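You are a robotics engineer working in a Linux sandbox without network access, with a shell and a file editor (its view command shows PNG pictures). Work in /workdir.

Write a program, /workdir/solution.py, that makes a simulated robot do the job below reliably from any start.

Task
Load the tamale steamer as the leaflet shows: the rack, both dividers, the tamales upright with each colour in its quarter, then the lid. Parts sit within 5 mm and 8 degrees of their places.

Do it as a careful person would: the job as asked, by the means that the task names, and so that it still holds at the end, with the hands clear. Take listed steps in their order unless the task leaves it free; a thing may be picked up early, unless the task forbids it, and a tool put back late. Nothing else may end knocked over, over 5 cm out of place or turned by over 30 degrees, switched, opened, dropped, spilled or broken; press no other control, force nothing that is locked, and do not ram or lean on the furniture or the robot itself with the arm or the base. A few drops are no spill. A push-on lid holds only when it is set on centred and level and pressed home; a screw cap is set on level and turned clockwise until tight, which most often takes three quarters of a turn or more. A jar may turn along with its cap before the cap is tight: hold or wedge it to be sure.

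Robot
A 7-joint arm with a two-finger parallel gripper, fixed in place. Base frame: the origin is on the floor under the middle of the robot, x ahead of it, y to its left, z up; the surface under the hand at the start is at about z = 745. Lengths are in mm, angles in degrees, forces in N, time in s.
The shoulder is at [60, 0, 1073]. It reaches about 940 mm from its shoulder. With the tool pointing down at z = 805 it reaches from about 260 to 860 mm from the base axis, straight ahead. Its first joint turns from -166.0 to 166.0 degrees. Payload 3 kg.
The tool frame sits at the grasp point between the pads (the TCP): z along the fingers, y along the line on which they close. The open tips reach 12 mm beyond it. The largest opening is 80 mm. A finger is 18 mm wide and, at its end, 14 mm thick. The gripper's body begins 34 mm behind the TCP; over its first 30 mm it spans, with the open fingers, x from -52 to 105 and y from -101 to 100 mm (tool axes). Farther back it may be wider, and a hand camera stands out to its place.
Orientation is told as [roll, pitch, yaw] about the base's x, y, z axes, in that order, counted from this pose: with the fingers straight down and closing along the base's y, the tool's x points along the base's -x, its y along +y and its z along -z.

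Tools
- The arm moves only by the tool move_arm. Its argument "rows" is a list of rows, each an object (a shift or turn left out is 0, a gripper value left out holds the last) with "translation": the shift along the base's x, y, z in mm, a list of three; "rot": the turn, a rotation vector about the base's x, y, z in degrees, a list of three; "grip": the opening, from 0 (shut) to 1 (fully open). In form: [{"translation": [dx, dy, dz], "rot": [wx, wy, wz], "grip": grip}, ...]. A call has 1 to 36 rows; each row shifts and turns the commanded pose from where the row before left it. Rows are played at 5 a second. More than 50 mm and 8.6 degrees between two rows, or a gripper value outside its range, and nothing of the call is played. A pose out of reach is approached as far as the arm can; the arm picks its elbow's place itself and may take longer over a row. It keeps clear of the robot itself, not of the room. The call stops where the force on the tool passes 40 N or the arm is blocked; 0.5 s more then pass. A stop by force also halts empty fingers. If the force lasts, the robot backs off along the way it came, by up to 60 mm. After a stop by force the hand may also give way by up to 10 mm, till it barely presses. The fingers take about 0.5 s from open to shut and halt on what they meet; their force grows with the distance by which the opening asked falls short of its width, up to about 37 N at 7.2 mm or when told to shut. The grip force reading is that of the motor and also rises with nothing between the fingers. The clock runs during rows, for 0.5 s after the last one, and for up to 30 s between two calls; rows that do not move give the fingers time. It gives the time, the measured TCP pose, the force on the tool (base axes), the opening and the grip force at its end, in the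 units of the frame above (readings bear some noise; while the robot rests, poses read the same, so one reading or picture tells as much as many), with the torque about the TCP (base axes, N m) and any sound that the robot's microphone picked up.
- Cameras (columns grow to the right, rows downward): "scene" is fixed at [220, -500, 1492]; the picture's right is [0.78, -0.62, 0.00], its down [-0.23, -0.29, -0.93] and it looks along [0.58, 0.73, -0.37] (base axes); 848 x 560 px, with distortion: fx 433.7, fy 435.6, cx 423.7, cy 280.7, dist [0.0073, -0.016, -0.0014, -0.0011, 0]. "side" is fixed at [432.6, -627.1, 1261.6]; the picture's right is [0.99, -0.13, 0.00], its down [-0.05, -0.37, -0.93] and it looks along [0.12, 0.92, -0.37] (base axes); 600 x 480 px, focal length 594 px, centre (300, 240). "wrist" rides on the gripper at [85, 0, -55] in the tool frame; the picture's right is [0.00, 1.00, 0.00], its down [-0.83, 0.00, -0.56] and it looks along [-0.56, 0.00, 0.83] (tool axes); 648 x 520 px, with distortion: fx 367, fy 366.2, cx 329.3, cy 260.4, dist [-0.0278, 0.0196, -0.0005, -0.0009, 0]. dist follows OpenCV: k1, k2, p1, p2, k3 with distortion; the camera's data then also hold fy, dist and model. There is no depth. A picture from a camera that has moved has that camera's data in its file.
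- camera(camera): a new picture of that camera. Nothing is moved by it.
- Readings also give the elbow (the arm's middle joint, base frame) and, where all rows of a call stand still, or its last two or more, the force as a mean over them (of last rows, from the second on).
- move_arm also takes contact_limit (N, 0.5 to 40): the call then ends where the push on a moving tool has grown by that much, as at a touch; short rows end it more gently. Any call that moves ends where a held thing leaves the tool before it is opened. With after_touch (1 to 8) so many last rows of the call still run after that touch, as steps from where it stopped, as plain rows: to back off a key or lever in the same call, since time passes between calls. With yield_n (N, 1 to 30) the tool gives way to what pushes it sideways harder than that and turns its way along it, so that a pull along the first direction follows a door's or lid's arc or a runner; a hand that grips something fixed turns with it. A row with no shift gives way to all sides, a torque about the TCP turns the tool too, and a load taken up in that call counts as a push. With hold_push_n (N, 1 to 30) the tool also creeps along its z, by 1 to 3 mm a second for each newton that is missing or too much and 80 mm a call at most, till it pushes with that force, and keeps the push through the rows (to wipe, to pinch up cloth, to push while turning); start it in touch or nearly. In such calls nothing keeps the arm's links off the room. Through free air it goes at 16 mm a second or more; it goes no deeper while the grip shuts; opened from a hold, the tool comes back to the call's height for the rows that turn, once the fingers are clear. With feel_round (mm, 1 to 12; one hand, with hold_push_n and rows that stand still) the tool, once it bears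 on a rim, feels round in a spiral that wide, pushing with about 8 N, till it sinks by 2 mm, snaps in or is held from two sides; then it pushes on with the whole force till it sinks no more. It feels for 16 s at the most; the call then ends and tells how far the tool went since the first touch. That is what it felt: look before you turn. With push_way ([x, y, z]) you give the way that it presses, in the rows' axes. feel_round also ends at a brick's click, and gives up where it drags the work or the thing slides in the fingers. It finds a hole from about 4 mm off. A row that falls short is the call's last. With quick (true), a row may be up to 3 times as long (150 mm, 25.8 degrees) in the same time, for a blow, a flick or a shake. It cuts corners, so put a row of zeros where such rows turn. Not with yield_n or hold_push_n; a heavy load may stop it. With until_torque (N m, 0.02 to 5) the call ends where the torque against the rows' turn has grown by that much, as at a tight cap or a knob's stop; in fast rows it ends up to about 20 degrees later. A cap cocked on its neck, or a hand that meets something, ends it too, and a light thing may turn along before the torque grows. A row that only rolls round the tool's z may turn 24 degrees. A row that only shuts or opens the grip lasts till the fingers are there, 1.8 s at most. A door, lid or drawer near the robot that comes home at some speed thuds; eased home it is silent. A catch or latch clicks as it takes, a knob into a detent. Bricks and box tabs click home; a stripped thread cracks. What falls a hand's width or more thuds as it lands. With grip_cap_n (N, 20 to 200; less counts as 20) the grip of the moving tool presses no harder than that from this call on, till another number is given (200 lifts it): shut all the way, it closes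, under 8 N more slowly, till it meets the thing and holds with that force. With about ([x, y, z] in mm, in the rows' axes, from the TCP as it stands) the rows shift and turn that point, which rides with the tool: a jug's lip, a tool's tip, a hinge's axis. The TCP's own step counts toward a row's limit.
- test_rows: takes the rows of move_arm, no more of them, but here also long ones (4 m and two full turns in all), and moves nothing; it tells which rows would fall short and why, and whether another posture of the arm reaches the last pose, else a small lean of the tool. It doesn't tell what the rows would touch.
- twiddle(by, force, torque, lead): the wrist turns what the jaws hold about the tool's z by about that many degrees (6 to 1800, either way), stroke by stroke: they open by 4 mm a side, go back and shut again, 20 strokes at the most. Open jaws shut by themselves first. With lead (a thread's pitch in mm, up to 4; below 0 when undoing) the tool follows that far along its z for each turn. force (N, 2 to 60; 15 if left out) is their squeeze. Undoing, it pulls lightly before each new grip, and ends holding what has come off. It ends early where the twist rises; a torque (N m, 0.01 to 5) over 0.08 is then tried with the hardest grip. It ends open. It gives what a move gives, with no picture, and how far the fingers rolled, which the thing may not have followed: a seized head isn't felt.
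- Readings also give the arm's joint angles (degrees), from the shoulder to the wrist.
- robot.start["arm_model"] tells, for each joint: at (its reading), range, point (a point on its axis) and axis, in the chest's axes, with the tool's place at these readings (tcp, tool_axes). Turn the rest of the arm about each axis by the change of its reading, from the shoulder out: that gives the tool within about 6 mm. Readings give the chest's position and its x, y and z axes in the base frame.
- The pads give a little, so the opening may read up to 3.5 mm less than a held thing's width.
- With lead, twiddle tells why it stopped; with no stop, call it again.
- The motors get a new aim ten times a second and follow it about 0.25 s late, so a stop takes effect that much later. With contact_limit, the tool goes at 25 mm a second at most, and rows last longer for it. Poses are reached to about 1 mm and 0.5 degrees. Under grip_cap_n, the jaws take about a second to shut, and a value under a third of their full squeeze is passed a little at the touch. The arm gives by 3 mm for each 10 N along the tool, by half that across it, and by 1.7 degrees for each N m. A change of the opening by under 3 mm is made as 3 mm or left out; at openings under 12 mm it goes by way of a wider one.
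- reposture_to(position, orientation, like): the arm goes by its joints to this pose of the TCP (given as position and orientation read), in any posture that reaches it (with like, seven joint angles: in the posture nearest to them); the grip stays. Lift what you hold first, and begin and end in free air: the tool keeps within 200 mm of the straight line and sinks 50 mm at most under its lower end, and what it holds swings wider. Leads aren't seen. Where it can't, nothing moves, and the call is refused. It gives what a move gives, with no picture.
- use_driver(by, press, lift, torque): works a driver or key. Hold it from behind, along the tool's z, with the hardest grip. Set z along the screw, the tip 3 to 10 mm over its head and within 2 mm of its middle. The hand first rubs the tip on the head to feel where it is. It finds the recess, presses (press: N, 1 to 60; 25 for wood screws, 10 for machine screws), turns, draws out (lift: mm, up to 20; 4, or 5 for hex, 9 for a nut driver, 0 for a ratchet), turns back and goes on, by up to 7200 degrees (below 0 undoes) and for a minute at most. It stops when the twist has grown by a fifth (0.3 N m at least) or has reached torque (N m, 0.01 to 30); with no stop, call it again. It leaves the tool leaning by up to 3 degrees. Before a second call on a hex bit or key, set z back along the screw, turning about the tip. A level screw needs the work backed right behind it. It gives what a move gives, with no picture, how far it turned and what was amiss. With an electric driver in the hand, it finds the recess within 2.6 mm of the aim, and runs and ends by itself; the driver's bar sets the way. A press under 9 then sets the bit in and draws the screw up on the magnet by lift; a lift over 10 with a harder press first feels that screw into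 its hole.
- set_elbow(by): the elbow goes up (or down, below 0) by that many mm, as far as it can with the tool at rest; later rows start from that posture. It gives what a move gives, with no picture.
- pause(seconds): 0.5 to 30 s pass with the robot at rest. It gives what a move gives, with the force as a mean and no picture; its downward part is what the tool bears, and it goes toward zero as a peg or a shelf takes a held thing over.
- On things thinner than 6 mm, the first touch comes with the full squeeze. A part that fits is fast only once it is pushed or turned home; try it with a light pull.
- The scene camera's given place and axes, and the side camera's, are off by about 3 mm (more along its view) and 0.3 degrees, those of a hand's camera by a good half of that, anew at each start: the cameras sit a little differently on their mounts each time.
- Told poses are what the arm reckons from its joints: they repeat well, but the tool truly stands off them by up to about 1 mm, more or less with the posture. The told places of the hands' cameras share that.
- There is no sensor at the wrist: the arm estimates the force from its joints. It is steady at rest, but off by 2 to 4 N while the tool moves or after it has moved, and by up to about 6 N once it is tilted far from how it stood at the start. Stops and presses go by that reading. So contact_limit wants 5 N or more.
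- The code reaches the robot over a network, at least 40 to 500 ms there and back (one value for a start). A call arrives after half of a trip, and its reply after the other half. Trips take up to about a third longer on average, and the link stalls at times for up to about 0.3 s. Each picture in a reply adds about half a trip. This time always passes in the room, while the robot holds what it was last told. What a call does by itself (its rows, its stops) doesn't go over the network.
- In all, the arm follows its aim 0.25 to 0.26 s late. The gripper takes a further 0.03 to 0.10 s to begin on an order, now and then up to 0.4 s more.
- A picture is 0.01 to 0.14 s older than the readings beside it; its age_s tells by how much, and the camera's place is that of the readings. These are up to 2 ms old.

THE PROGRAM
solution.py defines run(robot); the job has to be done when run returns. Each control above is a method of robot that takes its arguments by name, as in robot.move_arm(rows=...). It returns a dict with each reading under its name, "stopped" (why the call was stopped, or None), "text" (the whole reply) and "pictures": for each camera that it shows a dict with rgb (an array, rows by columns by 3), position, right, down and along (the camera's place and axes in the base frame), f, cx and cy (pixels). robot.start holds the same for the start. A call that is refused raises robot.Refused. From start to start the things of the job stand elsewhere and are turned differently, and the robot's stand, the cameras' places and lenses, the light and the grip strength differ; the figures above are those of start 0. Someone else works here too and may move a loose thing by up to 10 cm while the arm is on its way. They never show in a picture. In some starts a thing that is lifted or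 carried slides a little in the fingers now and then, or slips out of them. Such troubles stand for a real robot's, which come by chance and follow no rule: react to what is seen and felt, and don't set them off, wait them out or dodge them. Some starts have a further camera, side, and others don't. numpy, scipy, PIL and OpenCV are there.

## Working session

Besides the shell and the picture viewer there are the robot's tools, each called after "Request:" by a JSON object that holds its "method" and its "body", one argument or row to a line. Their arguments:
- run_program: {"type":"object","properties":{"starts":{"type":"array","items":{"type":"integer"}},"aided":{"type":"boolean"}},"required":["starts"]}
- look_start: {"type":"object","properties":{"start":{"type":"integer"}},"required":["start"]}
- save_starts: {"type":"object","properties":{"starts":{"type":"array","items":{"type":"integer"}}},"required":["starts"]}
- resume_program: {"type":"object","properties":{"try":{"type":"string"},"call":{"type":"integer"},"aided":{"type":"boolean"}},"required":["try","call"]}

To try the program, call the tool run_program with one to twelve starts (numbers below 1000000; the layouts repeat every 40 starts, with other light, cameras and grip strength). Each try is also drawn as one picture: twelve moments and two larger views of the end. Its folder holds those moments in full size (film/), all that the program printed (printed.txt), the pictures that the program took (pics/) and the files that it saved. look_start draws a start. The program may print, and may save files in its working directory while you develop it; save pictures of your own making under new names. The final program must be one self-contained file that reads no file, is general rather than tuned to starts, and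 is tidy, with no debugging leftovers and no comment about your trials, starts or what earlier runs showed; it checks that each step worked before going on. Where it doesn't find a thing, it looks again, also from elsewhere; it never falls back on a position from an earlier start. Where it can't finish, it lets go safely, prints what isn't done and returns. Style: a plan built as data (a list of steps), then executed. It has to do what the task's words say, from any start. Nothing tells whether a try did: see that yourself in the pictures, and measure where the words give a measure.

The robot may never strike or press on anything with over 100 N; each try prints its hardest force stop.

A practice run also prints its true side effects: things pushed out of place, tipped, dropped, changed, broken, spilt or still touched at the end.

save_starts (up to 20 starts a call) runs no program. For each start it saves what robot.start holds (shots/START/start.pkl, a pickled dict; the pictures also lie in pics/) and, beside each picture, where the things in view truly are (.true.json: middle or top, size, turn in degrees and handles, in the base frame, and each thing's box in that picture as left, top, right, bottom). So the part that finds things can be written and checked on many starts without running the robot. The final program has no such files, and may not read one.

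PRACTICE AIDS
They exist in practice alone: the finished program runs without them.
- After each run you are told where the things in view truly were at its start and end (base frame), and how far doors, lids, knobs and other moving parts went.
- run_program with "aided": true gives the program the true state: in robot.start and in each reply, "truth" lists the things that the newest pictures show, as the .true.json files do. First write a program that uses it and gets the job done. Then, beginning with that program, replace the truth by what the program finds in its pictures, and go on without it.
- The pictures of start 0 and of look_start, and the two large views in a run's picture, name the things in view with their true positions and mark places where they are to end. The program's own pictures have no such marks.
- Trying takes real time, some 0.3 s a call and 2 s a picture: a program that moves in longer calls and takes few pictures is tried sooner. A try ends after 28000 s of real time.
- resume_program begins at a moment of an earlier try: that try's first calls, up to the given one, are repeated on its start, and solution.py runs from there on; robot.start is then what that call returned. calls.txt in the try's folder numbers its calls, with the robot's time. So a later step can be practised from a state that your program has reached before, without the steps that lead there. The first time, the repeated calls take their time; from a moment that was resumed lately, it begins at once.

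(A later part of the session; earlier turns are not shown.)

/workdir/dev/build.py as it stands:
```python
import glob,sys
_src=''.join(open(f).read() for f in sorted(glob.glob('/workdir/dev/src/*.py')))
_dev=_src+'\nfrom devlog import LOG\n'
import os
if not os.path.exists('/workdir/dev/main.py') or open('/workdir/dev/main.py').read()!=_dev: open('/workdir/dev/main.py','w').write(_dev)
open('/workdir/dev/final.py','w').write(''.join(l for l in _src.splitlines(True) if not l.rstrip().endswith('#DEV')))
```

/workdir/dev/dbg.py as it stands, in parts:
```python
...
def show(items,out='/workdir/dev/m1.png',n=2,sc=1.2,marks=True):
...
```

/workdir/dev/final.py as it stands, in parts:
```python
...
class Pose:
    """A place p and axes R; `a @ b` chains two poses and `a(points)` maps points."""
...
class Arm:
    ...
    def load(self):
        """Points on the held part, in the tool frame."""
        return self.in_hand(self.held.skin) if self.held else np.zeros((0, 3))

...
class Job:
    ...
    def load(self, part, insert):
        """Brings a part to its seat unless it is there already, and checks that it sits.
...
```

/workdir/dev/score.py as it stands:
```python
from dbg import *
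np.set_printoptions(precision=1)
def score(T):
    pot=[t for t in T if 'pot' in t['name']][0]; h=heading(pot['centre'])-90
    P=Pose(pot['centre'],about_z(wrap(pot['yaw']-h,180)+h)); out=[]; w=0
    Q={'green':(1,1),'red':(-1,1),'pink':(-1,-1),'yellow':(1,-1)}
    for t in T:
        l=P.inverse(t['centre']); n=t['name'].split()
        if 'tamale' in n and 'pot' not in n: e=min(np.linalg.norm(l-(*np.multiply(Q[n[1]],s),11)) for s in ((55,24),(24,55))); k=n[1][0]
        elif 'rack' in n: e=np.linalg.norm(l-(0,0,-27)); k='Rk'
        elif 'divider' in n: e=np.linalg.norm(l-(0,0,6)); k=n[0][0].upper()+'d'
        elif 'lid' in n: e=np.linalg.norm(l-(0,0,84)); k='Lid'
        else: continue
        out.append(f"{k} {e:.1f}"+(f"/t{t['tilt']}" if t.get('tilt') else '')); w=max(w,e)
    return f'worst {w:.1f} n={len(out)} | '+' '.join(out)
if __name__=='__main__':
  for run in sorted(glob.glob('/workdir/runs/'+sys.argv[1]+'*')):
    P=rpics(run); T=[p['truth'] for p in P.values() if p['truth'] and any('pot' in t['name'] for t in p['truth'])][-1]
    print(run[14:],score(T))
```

```bash
cd /workdir; sed -n '/put the rack in/,$p' runs/024_start61/log.txt | grep -v world | cut -c1-215 | awk '!/  mv/ || /STOP/ || /contact/' | head -70
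```

```text
[39] == put the rack in
[40] grip rack load [0. 0. 0.] 1.22 [ 0.  0. 75.] D445 bend28 roll0 tw-46
[42] hover rack [138.2 527.3 790.2] yaw -54.4 tilt 0.2 | true [2.2 1.3 0.2] dyaw -0.4 tilt 0 moved [ 1.   0.7 -3.4]
[46]   mv [138.1 527.8 830. ] err [-0.2  0.6  0.8] 0.24 F [-0.3  0.   1.4] gap 42.00 q [ 51  25  28 130 -23  30  62] D446 bend28 roll0 tw-45 {'contact_limit': 7.0}  
[51] held rack [429.8 300.7 945.9] yaw -45.6 tilt 0.5 | true [ 1.8  0.7 -0.1] dyaw 0.4 tilt 0 slid [ 0.9 -0.5  1. ] [-0.  -0.3  0.1]
[52] pot [430.2 301.3 821.5] yaw -45.1 tilt 0.0 | true [2.2 0.3 0.5] dyaw -0.1 tilt 0 moved [ 0.2 -0.2  0. ] q 0.20
[54]   mv [430.8 302.8 858.3] err [0.4 0.2 0.6] 0.44 F [-2.4  1.4 -0.8] gap 21.70 q [ 25  11  13 142  -6  28  -2] D390 bend27 roll0 tw6 {'contact_limit': 7.0}  
[60] pot [430.  301.6 821.5] yaw -45.1 tilt 0.0 | true [2.  0.6 0.5] dyaw -0.1 tilt 0 moved [-0.  0.  0.] q 0.74
[60] check rack [430.6 301.8 794.2] yaw -45.1 tilt 0.2 | true [1.6 0.8 0.2] dyaw -0.1 tilt 0 inpot [0.2 0.7 4.2] -0.0
[60] == put the lower divider in
[61] grip lower divider load [0. 0. 0.] 1.57 [ 0.  0. 81.] D537 bend37 roll0 tw63
[63] hover lower divider [246.7 591.4 799. ] yaw -44.8 tilt 0.0 | true [2.7 1.4 0. ] dyaw 0.2 tilt 0 moved [-1.7 -3.5  0. ]
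[67]   mv [246.5 591.5 834.7] err [-0.2  0.1 -0.3] 0.15 F [-1.9  0.5  1.1] gap 21.60 q [ 47  35  27 111 -24  40 -47] D533 bend37 roll0 tw63 {'contact_limit': 7.0}  
[72] held lower divider [430.4 302.  956.3] yaw -44.8 tilt 0.2 | true [ 1.4 -1.   0.3] dyaw 0.2 tilt 0 slid [0. 0. 0.] [ 0.  0. -0.]
[72] pot [430.  301.7 821.5] yaw -45.1 tilt 0.0 | true [2.  0.7 0.5] dyaw -0.1 tilt 0 moved [0.1 0.1 0. ] q 0.86
[74]   mv [431.9 302.2 894.5] err [0.8 0.2 1. ] 0.00 F [-0.8  0.  -0.2] gap 1.80 q [ 18   6  21 141  -4  33 -93] D392 bend33 roll0 tw96 {'contact_limit': 7.0}  
[75]   mv [430.9 301.6 862.8] err [0.6 0.4 6.3] 0.00 F [-0.2 -0.4  3.4] gap 1.80 q [ 18  11  20 142  -8  28 -90] D390 bend28 roll0 tw96 {'contact_limit': 7.0} STOP stopped in row 8: the force on the tool changed by 
[81] pot [429.8 301.4 821.5] yaw -45.1 tilt 0.0 | true [1.8 0.4 0.5] dyaw -0.1 tilt 0 moved [-0.2 -0.2  0. ] q 0.74
[81] check lower divider [431.6 303.2 827.5] yaw -45.2 tilt 0.0 | true [1.6 1.2 0.5] dyaw -0.2 tilt 0 inpot [ 0.1  2.5 28.5] -0.1
[81] == put the upper divider in
[82] grip upper divider load [0. 0. 0.] 4.23 [20.  0. 81.] D573 bend41 roll0 tw66
[84] hover upper divider [282.3 626.4 799. ] yaw -44.9 tilt 0.0 | true [3.3 0.4 0. ] dyaw 0.1 tilt 0 moved [-1.5 -3.7  0. ]
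[88]   mv [296.8 613.  835. ] err [0.4 0.7 0. ] 0.19 F [-1.3  0.3  2.3] gap 22.20 q [ 43  41  28 101 -27  44 -50] D570 bend41 roll0 tw66 {'contact_limit': 7.0}  
[93] held upper divider [431.  301.3 956.4] yaw -135.3 tilt 0.1 | true [-0.  -0.7  0.4] dyaw -0.3 tilt 0 slid [ 0. -0. -0.] [ 0.  0. -0.]
[93] pot [430.1 301.5 821.5] yaw -45.1 tilt 0.0 | true [2.1 0.5 0.5] dyaw -0.1 tilt 0 moved [0.3 0.1 0. ] q 0.85
[95]   mv [418.4 289.5 909.7] err [ 0.6  0.4 16.2] 0.57 F [-2.1 -2.2  3.7] gap 1.60 q [ 17   1  22 145  -1  34  -6] D373 bend34 roll0 tw6 {'contact_limit': 7.0} STOP stopped in row 19: the force on the tool changed 
[97]   mv [417.8 288.8 907.5] err [-0.  -0.3 14. ] 0.81 F [ 2.8  0.9 -2.1] gap 1.60 q [ 17   1  22 145   0  33  -6] D371 bend33 roll0 tw7 {'contact_limit': 7.0} STOP stopped in row 5: the force on the tool changed b
[98] SETBACK something is in the way, 14 mm above the goal
[102] pot [439.6 310.2 821.5] yaw -45.0 tilt 0.0 | true [2.6 1.2 0.5] dyaw -0.0 tilt 0 moved [9.8 8.8 0. ] q 0.77
[105] held upper divider [439.5 309.9 955.7] yaw -135.1 tilt 0.4 | true [ -9.5 -11.1 -16.3] dyaw -0.1 tilt 32 slid [-0.  0.  0.] [-0. -0.  0.]
[105] pot [439.6 310.3 821.5] yaw -45.0 tilt 0.0 | true [2.6 1.3 0.5] dyaw -0.0 tilt 0 moved [-0.   0.1  0. ] q 0.85
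[107]   mv [423.9 294.8 915.2] err [-0.4 -0.4 21.7] 0.10 F [-0.5 -0.5  0.7] gap 1.60 q [ 17   2  22 143  -1  35  -5] D383 bend35 roll0 tw6 {'contact_limit': 7.0} STOP stopped in row 18: the force on the tool changed
[109]   mv [423.9 294.7 915.4] err [-0.4 -0.5 21.9] 0.10 F [ 0.  -0.6  0.6] gap 1.60 q [ 17   2  22 143  -1  35  -5] D383 bend35 roll0 tw6 {'contact_limit': 7.0} STOP stopped in row 3: the force on the tool changed 
[110] SETBACK something is in the way, 22 mm above the goal
[114] pot [440.2 311.  821.5] yaw -45.1 tilt 0.0 | true [2.2 1.  0.5] dyaw -0.1 tilt 0 moved [0.6 0.8 0. ] q 0.80
[117] held upper divider [440.3 311.  956. ] yaw -135.1 tilt 0.3 | true [ -9.7 -11.  -16. ] dyaw -0.1 tilt 32 slid [ 0. -0. -0.] [0. 0. 0.]
[117] pot [440.4 311.1 821.5] yaw -45.1 tilt 0.0 | true [2.4 1.1 0.5] dyaw -0.1 tilt 0 moved [0.1 0.1 0. ] q 0.88
[119]   mv [430.6 301.3 919.1] err [-0.1 -0.3 25.6] 0.64 F [-0.3  0.1  0.3] gap 1.60 q [ 16   2  22 142  -1  36  -5] D391 bend36 roll1 tw6 {'contact_limit': 7.0} STOP stopped in row 17: the force on the tool changed
[121]   mv [431.1 302.1 918.9] err [ 0.4  0.5 25.4] 0.11 F [0.1 0.5 0.3] gap 1.60 q [ 17   2  22 141  -2  36  -5] D394 bend36 roll0 tw6 {'contact_limit': 7.0} STOP stopped in row 4: the force on the tool changed by 
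[122] SETBACK something is in the way, 25 mm above the goal
[126] pot [442.3 313.  821.5] yaw -45.1 tilt 0.0 | true [2.3 1.  0.5] dyaw -0.1 tilt 0 moved [2.1 2.  0. ] q 0.80
[129] held upper divider [442.6 312.8 955.7] yaw -135.2 tilt 0.1 | true [-10.4 -11.2 -16.3] dyaw -0.2 tilt 32 slid [-0.  0.  0.] [ 0.  0. -0.]
[129] pot [442.5 313.1 821.5] yaw -45.1 tilt 0.0 | true [2.5 1.1 0.5] dyaw -0.1 tilt 0 moved [0.2 0.1 0. ] q 0.90
[131]   mv [424.4 295.4 911. ] err [ 0.1  0.4 17.5] 0.52 F [-0.4 -0.2  0.8] gap 1.60 q [ 16   2  23 143  -2  34  -5] D382 bend34 roll0 tw6 {'contact_limit': 7.0} STOP stopped in row 19: the force on the tool changed
[133]   mv [424.7 294.3 910.1] err [ 0.4 -0.7 16.6] 0.29 F [-3.9 -1.5  4.5] gap 1.60 q [ 16   2  23 143  -2  35  -5] D383 bend35 roll0 tw6 {'contact_limit': 7.0} STOP stopped in row 4: the force on the tool changed 
[134] SETBACK something is in the way, 17 mm above the goal
[138] pot [445.2 315.5 821.5] yaw -45.1 tilt 0.0 | true [2.2 0.5 0.5] dyaw -0.1 tilt 0 moved [2.8 2.5 0. ] q 0.80
[141] held upper divider [445.3 315.9 956. ] yaw -135.1 tilt 0.3 | true [-10.7 -11.1 -16. ] dyaw -0.1 tilt 32 slid [ 0.  0. -0.] [-0. -0.  0.]
[141] pot [445.2 315.5 821.5] yaw -45.1 tilt 0.0 | true [2.2 0.5 0.5] dyaw -0.1 tilt 0 moved [-0. -0.  0.] q 0.88
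[143]   mv [438.4 309.  921.7] err [ 0.1  0.3 28.2] 0.61 F [-1.2 -1.3 -1.1] gap 1.60 q [ 16   4  23 140  -2  37  -4] D402 bend37 roll0 tw6 {'contact_limit': 7.0} STOP stopped in row 16: the force on the tool changed
[145]   mv [438.6 309.6 922.3] err [ 0.3  0.9 28.8] 0.24 F [-1.4 -0.1 -0.4] gap 1.60 q [ 16   4  23 139  -2  38  -4] D406 bend38 roll0 tw6 {'contact_limit': 7.0} STOP stopped in row 4: the force on the tool changed 
[146] SETBACK something is in the way, 29 mm above the goal
[150] pot [446.6 317.3 821.5] yaw -45.2 tilt 0.0 | true [1.6 0.3 0.5] dyaw -0.2 tilt 0 moved [1.4 1.7 0. ] q 0.78
[153] held upper divider [446.4 317.5 955.6] yaw -135.1 tilt 0.2 | true [ -9.6 -11.5 -16.4] dyaw -0.1 tilt 33 slid [ 0. -0.  0.] [-0. -0. -0.]
[153] pot [447.  317.4 821.5] yaw -45.2 tilt 0.0 | true [2.  0.4 0.5] dyaw -0.2 tilt 0 moved [0.5 0.1 0. ] q 0.86
[155]   mv [426.1 296.5 908.2] err [ 0.1 -0.1 14.7] 0.73 F [-0.1  0.3  1.6] gap 1.60 q [ 16   3  23 143  -2  34  -4] D383 bend34 roll0 tw6 {'contact_limit': 7.0} STOP stopped in row 19: the force on the tool changed
[157]   mv [425.6 297.4 910. ] err [-0.4  0.8 16.5] 0.30 F [-3.1 -1.1  3.8] gap 1.60 q [ 16   3  23 142  -2  35  -4] D387 bend35 roll0 tw6 {'contact_limit': 7.0} STOP stopped in row 3: the force on the tool changed 
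[158] SETBACK something is in the way, 16 mm above the goal
[161]   mv [295.8 612.4 856. ] err [-0.6  0.1 25. ] 0.16 F [0.5 0.2 1. ] gap 1.60 q [ 41  39  31 102 -27  46 -50] D568 bend43 roll0 tw66 {'contact_limit': 7.0} STOP stopped in row 7: the force on the tool changed by
[163] end real 700.02 cpu 45.58
```

```bash
cd /workdir; for s in 50 90 10; do echo == $s; grep -e 'world yellow' -e 'leaflet' runs/024_start$s/log.txt | cut -c1-150;  sed -n '/second yellow tamale in/,$p' runs/024_start$s/log.txt | grep -v -e world -e '  mv' | cut -c1-215 | head -12; done; cd dev; python3 score.py 024 | cut -c1-200
```

```text
== 50
[13] world pot [608.2 409.2 821.5] yaw -44.5 tilt 0.0 | true [3.2 2.2 0.5] dyaw 0.5 tilt 0 leaflet [-73.8 211.   -9. ]
[13] world yellow tamale [664.  195.2 804. ] yaw 0.0 tilt 0.0 | true [4.  3.2 0. ] dyaw -25.0 tilt 0
[13] world yellow tamale [914.2 309.1 795. ] yaw 0.0 tilt 0.0 | true [ 4.2  4.1 -9. ] dyaw 7.0 tilt 0
[26] world pot [608.2 409.2 821.5] yaw -44.5 tilt 0.0 | true [3.2 2.2 0.5] dyaw 0.5 tilt 0 leaflet [-73.8 211.   -9. ]
[26] world yellow tamale [659.9 189.7 804. ] yaw 0.0 tilt 0.0 | true [-0.1 -2.3  0. ] dyaw -25.0 tilt 0
[26] world yellow tamale [910.3 302.5 804. ] yaw 0.0 tilt 0.0 | true [ 0.3 -2.5  0. ] dyaw 7.0 tilt 0
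[251] == stand the second yellow tamale in
[252] grip yellow tamale stand [0. 0. 0.] 41.75 [ 0.  0. 80.] D712 bend16 roll9 tw29
[255] hover yellow tamale [910.3 306.2 804. ] yaw 0.0 tilt 0.0 | true [0.3 1.2 0. ] dyaw 7.0 tilt 0 moved [0.  3.7 0. ]
[255] SETBACK the yellow tamale cannot be reached
[260] relocated yellow tamale [910.4 306.5 804. ] yaw 0.0 tilt 0.0 | true [0.4 1.5 0. ] dyaw 7.0 tilt 0
[263] pot [604.7 408.3 821.5] yaw -44.8 tilt 0.0 | true [-0.3  1.3  0.5] dyaw 0.2 tilt 0 moved [-0.4  0.2  0. ] q 0.56
[263] SETBACK the yellow tamale cannot be reached
[267] relocated yellow tamale [910.5 306.3 804. ] yaw 0.0 tilt 0.0 | true [0.5 1.3 0. ] dyaw 7.0 tilt 0
[270] pot [604.8 408.1 821.5] yaw -45.2 tilt 0.0 | true [-0.2  1.1  0.5] dyaw -0.2 tilt 0 moved [ 0.1 -0.2  0. ] q 0.55
[270] SETBACK the yellow tamale cannot be reached
[274] relocated yellow tamale [910.3 306.3 804. ] yaw 0.0 tilt 0.0 | true [0.3 1.3 0. ] dyaw 7.0 tilt 0
[277] pot [604.9 408.3 821.5] yaw -44.9 tilt 0.0 | true [-0.1  1.3  0.5] dyaw 0.1 tilt 0 moved [0.  0.2 0. ] q 0.58
== 90
[13] world pot [603.9 404.5 821.5] yaw -44.7 tilt 0.0 | true [-1.1 -1.5  0.5] dyaw 0.3 tilt 0 leaflet [-21.3 209.2  -9. ]
[13] world yellow tamale [658.6 190.1 804. ] yaw 0.0 tilt 0.0 | true [-1.4 -0.9  0. ] dyaw -25.0 tilt 0
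[13] world yellow tamale [908.8 301.9 804. ] yaw 0.0 tilt 0.0 | true [-1.2 -3.1  0. ] dyaw 7.0 tilt 0
[26] world pot [603.9 404.5 821.5] yaw -44.7 tilt 0.0 | true [-1.1 -1.5  0.5] dyaw 0.3 tilt 0 leaflet [-21.3 209.2  -9. ]
[26] world yellow tamale [658.7 190.8 804. ] yaw 0.0 tilt 0.0 | true [-1.3 -0.2  0. ] dyaw -25.0 tilt 0
[26] world yellow tamale [909.9 303.4 804. ] yaw 0.0 tilt 0.0 | true [-0.1 -1.6  0. ] dyaw 7.0 tilt 0
[271] == stand the second yellow tamale in
[271] SETBACK the yellow tamale cannot be reached
[275] relocated yellow tamale [909.7 303.1 804. ] yaw 0.0 tilt 0.0 | true [-0.3 -1.9  0. ] dyaw 7.0 tilt 0
[278] pot [604.4 405.4 821.5] yaw -45.1 tilt 0.0 | true [-0.6 -0.6  0.5] dyaw -0.1 tilt 0 moved [0.  0.2 0. ] q 0.52
[279] grip yellow tamale stand [0. 0. 0.] 41.74 [ 0.  0. 80.] D712 bend16 roll9 tw29
[282] hover yellow tamale [908.3 302.  804. ] yaw 0.0 tilt 0.0 | true [-1.7 -3.   0. ] dyaw 7.0 tilt 0 moved [-1.4 -1.1  0. ]
[292] held yellow tamale [339.5 529.2 863.6] yaw 79.7 tilt 0.2 | true [ 0.5 -3.8  0.6] dyaw 7.7 tilt 1 slid [0.7 1.6 0. ] [-0.1 -0.   0. ]
[297] grip yellow tamale load [0. 0. 0.] 1.35 [ 0.  0. 99.] D512 bend37 roll0 tw43
[300] hover yellow tamale [339.2 530.6 804. ] yaw 0.0 tilt 0.0 | true [ 0.2 -2.4  0. ] dyaw 18.0 tilt 0 moved [-1.8  1.1  0. ]
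[307] seat 72.00 1.30 room 3.19 D572 bend45 roll1 tw99
[309] held yellow tamale [624.2 350.2 961. ] yaw 26.8 tilt 1.9 | true [ 0.2 -1.8 -0. ] dyaw 17.8 tilt 2 slid [-0.8  0.7  0. ] [ 0.5  0.  -0. ]
[309] pot [603.8 404.5 821.5] yaw -45.1 tilt 0.0 | true [-1.2 -1.5  0.5] dyaw -0.1 tilt 0 moved [-0.7 -1.   0. ] q 0.51
== 10
[13] world pot [604.6 406.6 821.5] yaw -45.7 tilt 0.0 | true [-0.4  0.6  0.5] dyaw -0.7 tilt 0 leaflet [-21.3 213.1  -9. ]
[13] world yellow tamale [660.9 193.  804. ] yaw 0.0 tilt 0.0 | true [0.9 2.  0. ] dyaw -25.0 tilt 0
[13] world yellow tamale [908.5 304.7 804. ] yaw 0.0 tilt 0.0 | true [-1.5 -0.3  0. ] dyaw 7.0 tilt 0
[26] world pot [604.6 406.6 821.5] yaw -45.7 tilt 0.0 | true [-0.4  0.6  0.5] dyaw -0.7 tilt 0 leaflet [-21.3 213.1  -9. ]
[26] world yellow tamale [657.5 190.6 804. ] yaw 0.0 tilt 0.0 | true [-2.5 -0.4  0. ] dyaw -25.0 tilt 0
[26] world yellow tamale [907.2 303.8 804. ] yaw 0.0 tilt 0.0 | true [-2.8 -1.2  0. ] dyaw 7.0 tilt 0
[251] == stand the second yellow tamale in
[252] grip yellow tamale stand [0. 0. 0.] 39.11 [ 0.  0. 80.] D710 bend15 roll10 tw29
[255] hover yellow tamale [908.  305.1 804. ] yaw 0.0 tilt 0.0 | true [-2.   0.1  0. ] dyaw 7.0 tilt 0 moved [0.8 1.3 0. ]
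[264] held yellow tamale [655.4 213.4 864.8] yaw 39.3 tilt 0.7 | true [-1.6 -0.6  0.8] dyaw 8.3 tilt 1 slid [-0.6  1.   0. ] [1.2 0.  0. ]
[269] grip yellow tamale load [0. 0. 0.] 1.35 [ 0.  0. 99.] D545 bend40 roll0 tw55
[272] hover yellow tamale [655.9 212.  804. ] yaw 0.0 tilt 0.0 | true [-1.1 -0.   0. ] dyaw -31.0 tilt 0 moved [-0.   0.4  0. ]
[279] seat 102.00 2.60 room 3.77 D566 bend43 roll1 tw98
[281] held yellow tamale [624.  350.9 958.7] yaw 56.9 tilt 3.3 | true [-1.  -0.1  0.7] dyaw -30.1 tilt 3 slid [-0.1  0.3  2.9] [ 0.9  0.  -0. ]
[281] pot [603.6 407.2 821.5] yaw -44.9 tilt 0.0 | true [-1.4  1.2  0.5] dyaw 0.1 tilt 0 moved [ 0.1 -0.1  0. ] q 0.48
[282] seat 102.00 2.60 room 3.74 D570 bend45 roll1 tw98
[290] pot [603.4 407.6 821.5] yaw -44.9 tilt 0.0 | true [-1.6  1.6  0.5] dyaw 0.1 tilt 0 moved [-0.1  0.3  0. ] q 0.50
[290] check yellow tamale [627.8 350.1 832.5] yaw 0.0 tilt 0.0 | true [-1.2  1.1  0.5] dyaw 2.0 tilt 0 inpot [ 57.9 -23.6  28.5] 44.9
024_start10 worst 3.0 n=12 | Rk 1.0 Ld 2.0 Ud 3.0 g 1.4 g 2.1 r 1.5 r 1.1 p 2.1 p 1.1 y 2.8 y 1.6 Lid 1.4
024_start42 worst 1.9 n=12 | Rk 1.4 Ld 1.4 Ud 1.0 g 0.9 g 1.9 r 0.9 r 1.4 p 1.5 p 0.2 y 1.4 y 0.9 Lid 0.0
024_start50 worst 366.4 n=12 | Rk 1.0 Ld 1.0 Ud 1.0 g 1.4 g 1.9 r 0.9 r 0.9 p 1.5 p 0.2 y 1.4 y 288.2 Lid 366.4
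024_start61 worst 349.7 n=12 | Rk 2.2 Ld 1.4 Ud 145.9/t33 g 242.7 g 276.9 r 225.1 r 101.5 p 206.2 p 152.8 y 88.9 y 233.7 Lid 349.7
024_start62 worst 4.1 n=12 | Rk 2.0 Ld 3.0 Ud 4.1 g 1.6 g 1.1 r 0.9 r 0.2 p 0.9 p 1.1 y 0.9 y 0.9 Lid 1.0
024_start63 worst 3.0 n=12 | Rk 2.2 Ld 3.0 Ud 2.0 g 1.5 g 1.3 r 1.0 r 1.8 p 1.0 p 0.5 y 1.1 y 1.8 Lid 1.4
024_start64 worst 2.2 n=12 | Rk 1.4 Ld 2.2 Ud 2.2 g 0.5 g 1.6 r 1.6 r 0.5 p 0.8 p 1.9 y 2.0 y 0.2 Lid 1.4
024_start65 worst 3.0 n=12 | Rk 2.0 Ld 3.0 Ud 2.2 g 0.0 g 1.4 r 0.0 r 1.0 p 1.4 p 0.0 y 1.0 y 1.0 Lid 1.4
024_start66 worst 3.2 n=12 | Rk 2.8 Ld 2.2 Ud 3.2 g 1.2 g 0.9 r 1.5 r 0.7 p 0.4 p 1.0 y 0.9 y 1.7 Lid 1.0
024_start67 worst 2.2 n=12 | Rk 2.2 Ld 2.0 Ud 2.2/t2 g 0.2 g 1.9 r 0.2 r 0.2 p 0.2 p 0.9 y 0.9 y 1.5 Lid 2.0
024_start68 worst 2.5 n=12 | Rk 1.0 Ld 1.0 Ud 2.0 g 0.6 g 0.9 r 0.6 r 1.1 p 1.4 p 0.6 y 0.6 y 2.5 Lid 1.4
024_start90 worst 2.7 n=12 | Rk 1.0 Ld 0.0 Ud 1.0 g 1.6 g 0.9 r 1.1 r 1.1 p 2.7 p 1.6 y 1.9 y 0.9 Lid 2.2
```

```bash
cd /workdir/dev; cat > resid.py <<'E'
import re,glob,sys,numpy as np
np.set_printoptions(precision=1,suppress=True,linewidth=200)
PL=np.array([(a*x,b*y) for a in(1,-1) for b in(1,-1) for x,y in((55,24),(24,55))])
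rows=[]
for f in sorted(sum([glob.glob(f'/workdir/runs/{p}_*/log.txt') for p in sys.argv[1:]],[])):
    R={};T=[]
    for l in open(f):
        m=re.match(r'\[\d+\] check (\w+) ?(\w*) \[.*inpot \[(.*?)\]',l)
        if not m: continue
        p=np.array(m[3].split(),float)[:2]
        if m[2]=='tamale': T.append(p-PL[np.linalg.norm(PL-p,axis=1).argmin()])
        else: R.setdefault(m[1],p)
    if len(T)>=8 and 'lid' in R:
        t=np.mean(T[:8],0); rows.append(np.r_[R['rack'],R['lower'],R['upper'],t,R['lid']])
        print(f.split('/')[3],'rack',R['rack'],'lower',R['lower'],'upper',R['upper'],'tam',t,'sd',np.std(T[:8],0),'lid',R['lid'])
rows=np.array(rows); print('mean',rows.mean(0)); print('sd',rows.std(0)); np.set_printoptions(precision=2)
print(np.corrcoef(rows[:,0::2].T)); print(np.corrcoef(rows[:,1::2].T))
E
python3 resid.py 021 022 023 024 | tail -50
```

```text
021_start15 rack [-0.5  0.3] lower [-0.1 -1.4] upper [0.3 2.4] tam [-0.4  0.8] sd [0.7 0.8] lid [-0.9 -0.8]
021_start17 rack [ 1.4 -1.2] lower [-0.2 -1.5] upper [-1.6  0.5] tam [-0.5  0.2] sd [1.  0.6] lid [ 0.1 -0.6]
021_start27 rack [-0.2 -0.5] lower [ 0.5 -3.9] upper [0.3 1.8] tam [0.2 0.5] sd [0.8 1. ] lid [0.7 0.6]
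021_start3 rack [-1.  -0.5] lower [-1.1  0.6] upper [-1.6 -0.9] tam [-0.1  0.2] sd [0.7 1.3] lid [ 0.1 -0.8]
021_start36 rack [-1.2 -0.2] lower [-2.3  2.1] upper [-2.4  2.2] tam [-0.6  1. ] sd [1.  0.8] lid [0.3 0.6]
021_start8 rack [-1.3  0.6] lower [-1.9 -1.6] upper [-1.3 -0. ] tam [0.1 0.5] sd [0.7 1. ] lid [ 1.3 -0.6]
022_start18 rack [ 0.3 -0.4] lower [ 0.2 -0.6] upper [1.8 0.4] tam [-0.   0.5] sd [0.5 1.3] lid [0.7 0.5]
022_start19 rack [-0.3 -0.4] lower [0.4 1.1] upper [ 0.  -0.5] tam [ 0.5 -0.5] sd [0.7 0.7] lid [ 0.6 -0.8]
022_start23 rack [-0.6  0.1] lower [-1.   1.3] upper [-3.6  3.3] tam [-0.3  0.2] sd [0.9 0.9] lid [ 0.5 -0.6]
022_start25 rack [-1.1 -0.6] lower [-1.7 -0.1] upper [-1.5  1.6] tam [-0.5 -1.1] sd [0.5 1.9] lid [1.  0.3]
022_start26 rack [-0.2  0.9] lower [-0.9 -0.7] upper [-3.  1.] tam [-0.7 -0.4] sd [1.1 0.8] lid [0.1 0. ]
022_start28 rack [0.1 0.5] lower [0.3 0.8] upper [ 2.1 -1.2] tam [0.1 0.2] sd [0.8 0.6] lid [0.4 0.4]
022_start30 rack [-0.1 -0.3] lower [-1.3 -1.7] upper [0.2 1.3] tam [0.3 0. ] sd [0.6 0.5] lid [1.1 0.6]
022_start32 rack [0.4 0.5] lower [ 0.9 -1.6] upper [ 0.8 -1.9] tam [-0.1  0. ] sd [1.2 0.7] lid [0.3 0.8]
022_start33 rack [ 0.1 -1.1] lower [-0.4  0.4] upper [-1.6  1.4] tam [-0.3  0.3] sd [1.1 1.2] lid [-0.3  0.2]
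022_start34 rack [-0.4 -0.4] lower [-2.1 -0.8] upper [-2.1  3. ] tam [-0.1  0. ] sd [0.6 1.2] lid [1.5 0. ]
022_start35 rack [-0.  -0.5] lower [ 0.5 -0.3] upper [-0.8  0.4] tam [0.4 0.4] sd [1. 1.] lid [0.9 0.2]
023_start37 rack [-1.2 -1. ] lower [-1.2 -1.2] upper [-1.1  0.3] tam [ 0.1 -0.4] sd [1.2 1.1] lid [1.5 0.4]
023_start38 rack [0.7 0. ] lower [-0.3  0.2] upper [-1.3  1.8] tam [-0.1  0.5] sd [0.8 1.1] lid [ 0.9 -0.6]
023_start39 rack [-0.3 -0.2] lower [-2.4 -0. ] upper [-1.5  0.1] tam [-0.4  0.1] sd [0.8 0.8] lid [0.9 0.1]
023_start40 rack [0.1 0.1] lower [-0.3  0.4] upper [0.7 2.7] tam [-0.   0.4] sd [1.  0.7] lid [ 1.6 -0.2]
023_start41 rack [-0.2  0.6] lower [-0.3  1.4] upper [-0.6 -1.8] tam [-0.1  0.7] sd [0.8 0.8] lid [ 0.3 -0.2]
023_start45 rack [-0.1  0.9] lower [ 0. -1.] upper [-0.5  2.3] tam [ 0.2 -0.1] sd [0.8 0.7] lid [1.7 0.7]
023_start46 rack [-0.5  0.5] lower [-0.2  1.4] upper [-1.5  0.5] tam [-0.1  0.7] sd [0.7 1.1] lid [ 1.2 -0.1]
023_start49 rack [0.7 0.4] lower [2.  0.2] upper [2.9 1.3] tam [0.2 0.1] sd [1.1 1.3] lid [ 0. -1.]
023_start60 rack [-1.8  1.1] lower [-0.5  1.1] upper [-1.6  0.7] tam [-0.3  1.3] sd [1.2 1.8] lid [ 0.8 -0.9]
024_start10 rack [0.5 0.5] lower [-0.6  0. ] upper [ 0.7 -4.3] tam [-0.5  0.4] sd [1.3 0.6] lid [0.5 1. ]
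024_start42 rack [-0.6 -0.3] lower [1.4 1.1] upper [-0.5 -0.9] tam [-0.3 -0.3] sd [0.6 1. ] lid [-0.   0.7]
024_start62 rack [ 0.6 -0.4] lower [-0.4 -2.7] upper [2.2 3.6] tam [0.3 0.2] sd [0.6 0.9] lid [ 0.6 -0.1]
024_start63 rack [-0.2  0.1] lower [-0.3 -2.1] upper [0.1 1.5] tam [ 0.1 -0.1] sd [0.9 1. ] lid [ 0.2 -0.6]
024_start64 rack [-0.2  0.2] lower [-0.6 -0.2] upper [-0.3  0.3] tam [-0.1  0.1] sd [0.7 0.7] lid [1.3 0.5]
024_start65 rack [0.8 0.3] lower [2.7 0.8] upper [-0.8  1.7] tam [0.3 0.2] sd [0.9 0.8] lid [1.  0.7]
024_start66 rack [-1.   0.4] lower [-1.2 -1.6] upper [-2.4 -2. ] tam [0.5 0.7] sd [0.6 1.2] lid [0.7 0. ]
024_start67 rack [0.7 1.2] lower [ 1.8 -0.4] upper [-0.2  0.4] tam [0.7 0.2] sd [0.8 1. ] lid [1.7 0.9]
024_start68 rack [-0.5  0.6] lower [-0.7 -0.7] upper [-1.7 -1.5] tam [0.2 0.6] sd [0.6 1.4] lid [1.6 0.2]
024_start90 rack [-0.3  0.4] lower [ 0.8 -0.5] upper [ 0.4 -1.4] tam [-0.1  0.9] sd [0.7 0.8] lid [1.2 1.3]
mean [-0.2  0.1 -0.3 -0.3 -0.6  0.6 -0.   0.2  0.7  0.1]
sd [0.7 0.6 1.1 1.3 1.4 1.7 0.3 0.5 0.6 0.6]
[[ 1.    0.56  0.47  0.19 -0.1 ]
 [ 0.56  1.    0.52  0.43 -0.11]
 [ 0.47  0.52  1.    0.36 -0.09]
 [ 0.19  0.43  0.36  1.    0.44]
 [-0.1  -0.11 -0.09  0.44  1.  ]]
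[[ 1.    0.15 -0.23  0.33  0.07]
 [ 0.15  1.   -0.13  0.13 -0.11]
 [-0.23 -0.13  1.   -0.12 -0.29]
 [ 0.33  0.13 -0.12  1.   -0.1 ]
 [ 0.07 -0.11 -0.29 -0.1   1.  ]]
```

```bash
cd /workdir/dev; cat > divbias.py <<'E'
from dbg import *
R={}
for run in sorted(sum([glob.glob(f'/workdir/runs/{p}_*/pics.pkl') for p in ('021','022','023','024')],[])):
    P=pickle.load(open(run,'rb')); seen=set()
    for p in P:
        for f in p.get('fits',[]):
            n=f['name']
            if f['tag'] not in('held','hover','check') or f['pose'] is None or not p['truth']: continue
            k=(f['tag'],n if 'tamale' not in n else 'tamale')
            if 'divider' in n and k in seen: continue
            seen.add(k)
            pose=Pose(*f['pose']); h={'rack':36,'divider':45,'tamale':50,'lid':23.5}[n.split()[-1]]; c=pose((0,0,h))
            T=[t for t in p['truth'] if all(w in t['name'] for w in n.split())]
            if not T: continue
            t=min(T,key=lambda t:np.linalg.norm(np.array(t['centre'])-c)); e=c-t['centre']
            if np.linalg.norm(e)<6: R.setdefault(k,[]).append(e@Pose(*p['tool']).R)
for k in sorted(R): a=np.array(R[k]); print(k,len(a),'mean',a.mean(0),'sd',a.std(0))
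E
python3 divbias.py; python3 - <<'E'
import sys; sys.path.insert(0,'/workdir/dev')
from dbg import *
show([('024_start61',84),('024_start61',93),('024_start61',105),('024_start61',81)])
E
```

```text
('check', 'lid') 36 mean [ 0.13  0.54 -0.13] sd [0.9  1.26 0.7 ]
('check', 'lower divider') 43 mean [ 0.43  0.74 -0.33] sd [1.05 1.88 0.63]
('check', 'rack') 44 mean [-0.18  0.29  0.53] sd [0.97 1.21 0.72]
('check', 'tamale') 648 mean [ 0.44  0.37 -0.32] sd [1.   1.38 0.61]
('check', 'upper divider') 40 mean [-0.55  0.72 -0.92] sd [1.3  1.49 0.79]
('held', 'lid') 36 mean [-1.36  0.49 -2.32] sd [1.09 1.04 0.55]
('held', 'lower divider') 43 mean [-0.88  0.08 -0.08] sd [1.34 0.4  0.4 ]
('held', 'rack') 44 mean [-0.14  0.34  0.47] sd [1.13 1.22 0.55]
('held', 'tamale') 360 mean [0.17 0.37 0.01] sd [1.29 1.12 0.7 ]
('held', 'upper divider') 41 mean [-0.74 -0.   -0.16] sd [1.28 0.46 0.63]
('hover', 'lid') 40 mean [-1.18  0.72 -0.51] sd [0.97 1.11 0.31]
('hover', 'lower divider') 44 mean [-0.95  0.37  0.  ] sd [1.28 1.12 0.01]
('hover', 'rack') 45 mean [-0.28  0.4   0.71] sd [1.07 1.22 0.56]
('hover', 'tamale') 377 mean [ 0.44  0.44 -0.08] sd [1.13 1.17 0.36]
('hover', 'upper divider') 43 mean [-0.8   0.31  0.06] sd [1.38 1.18 0.18]
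```

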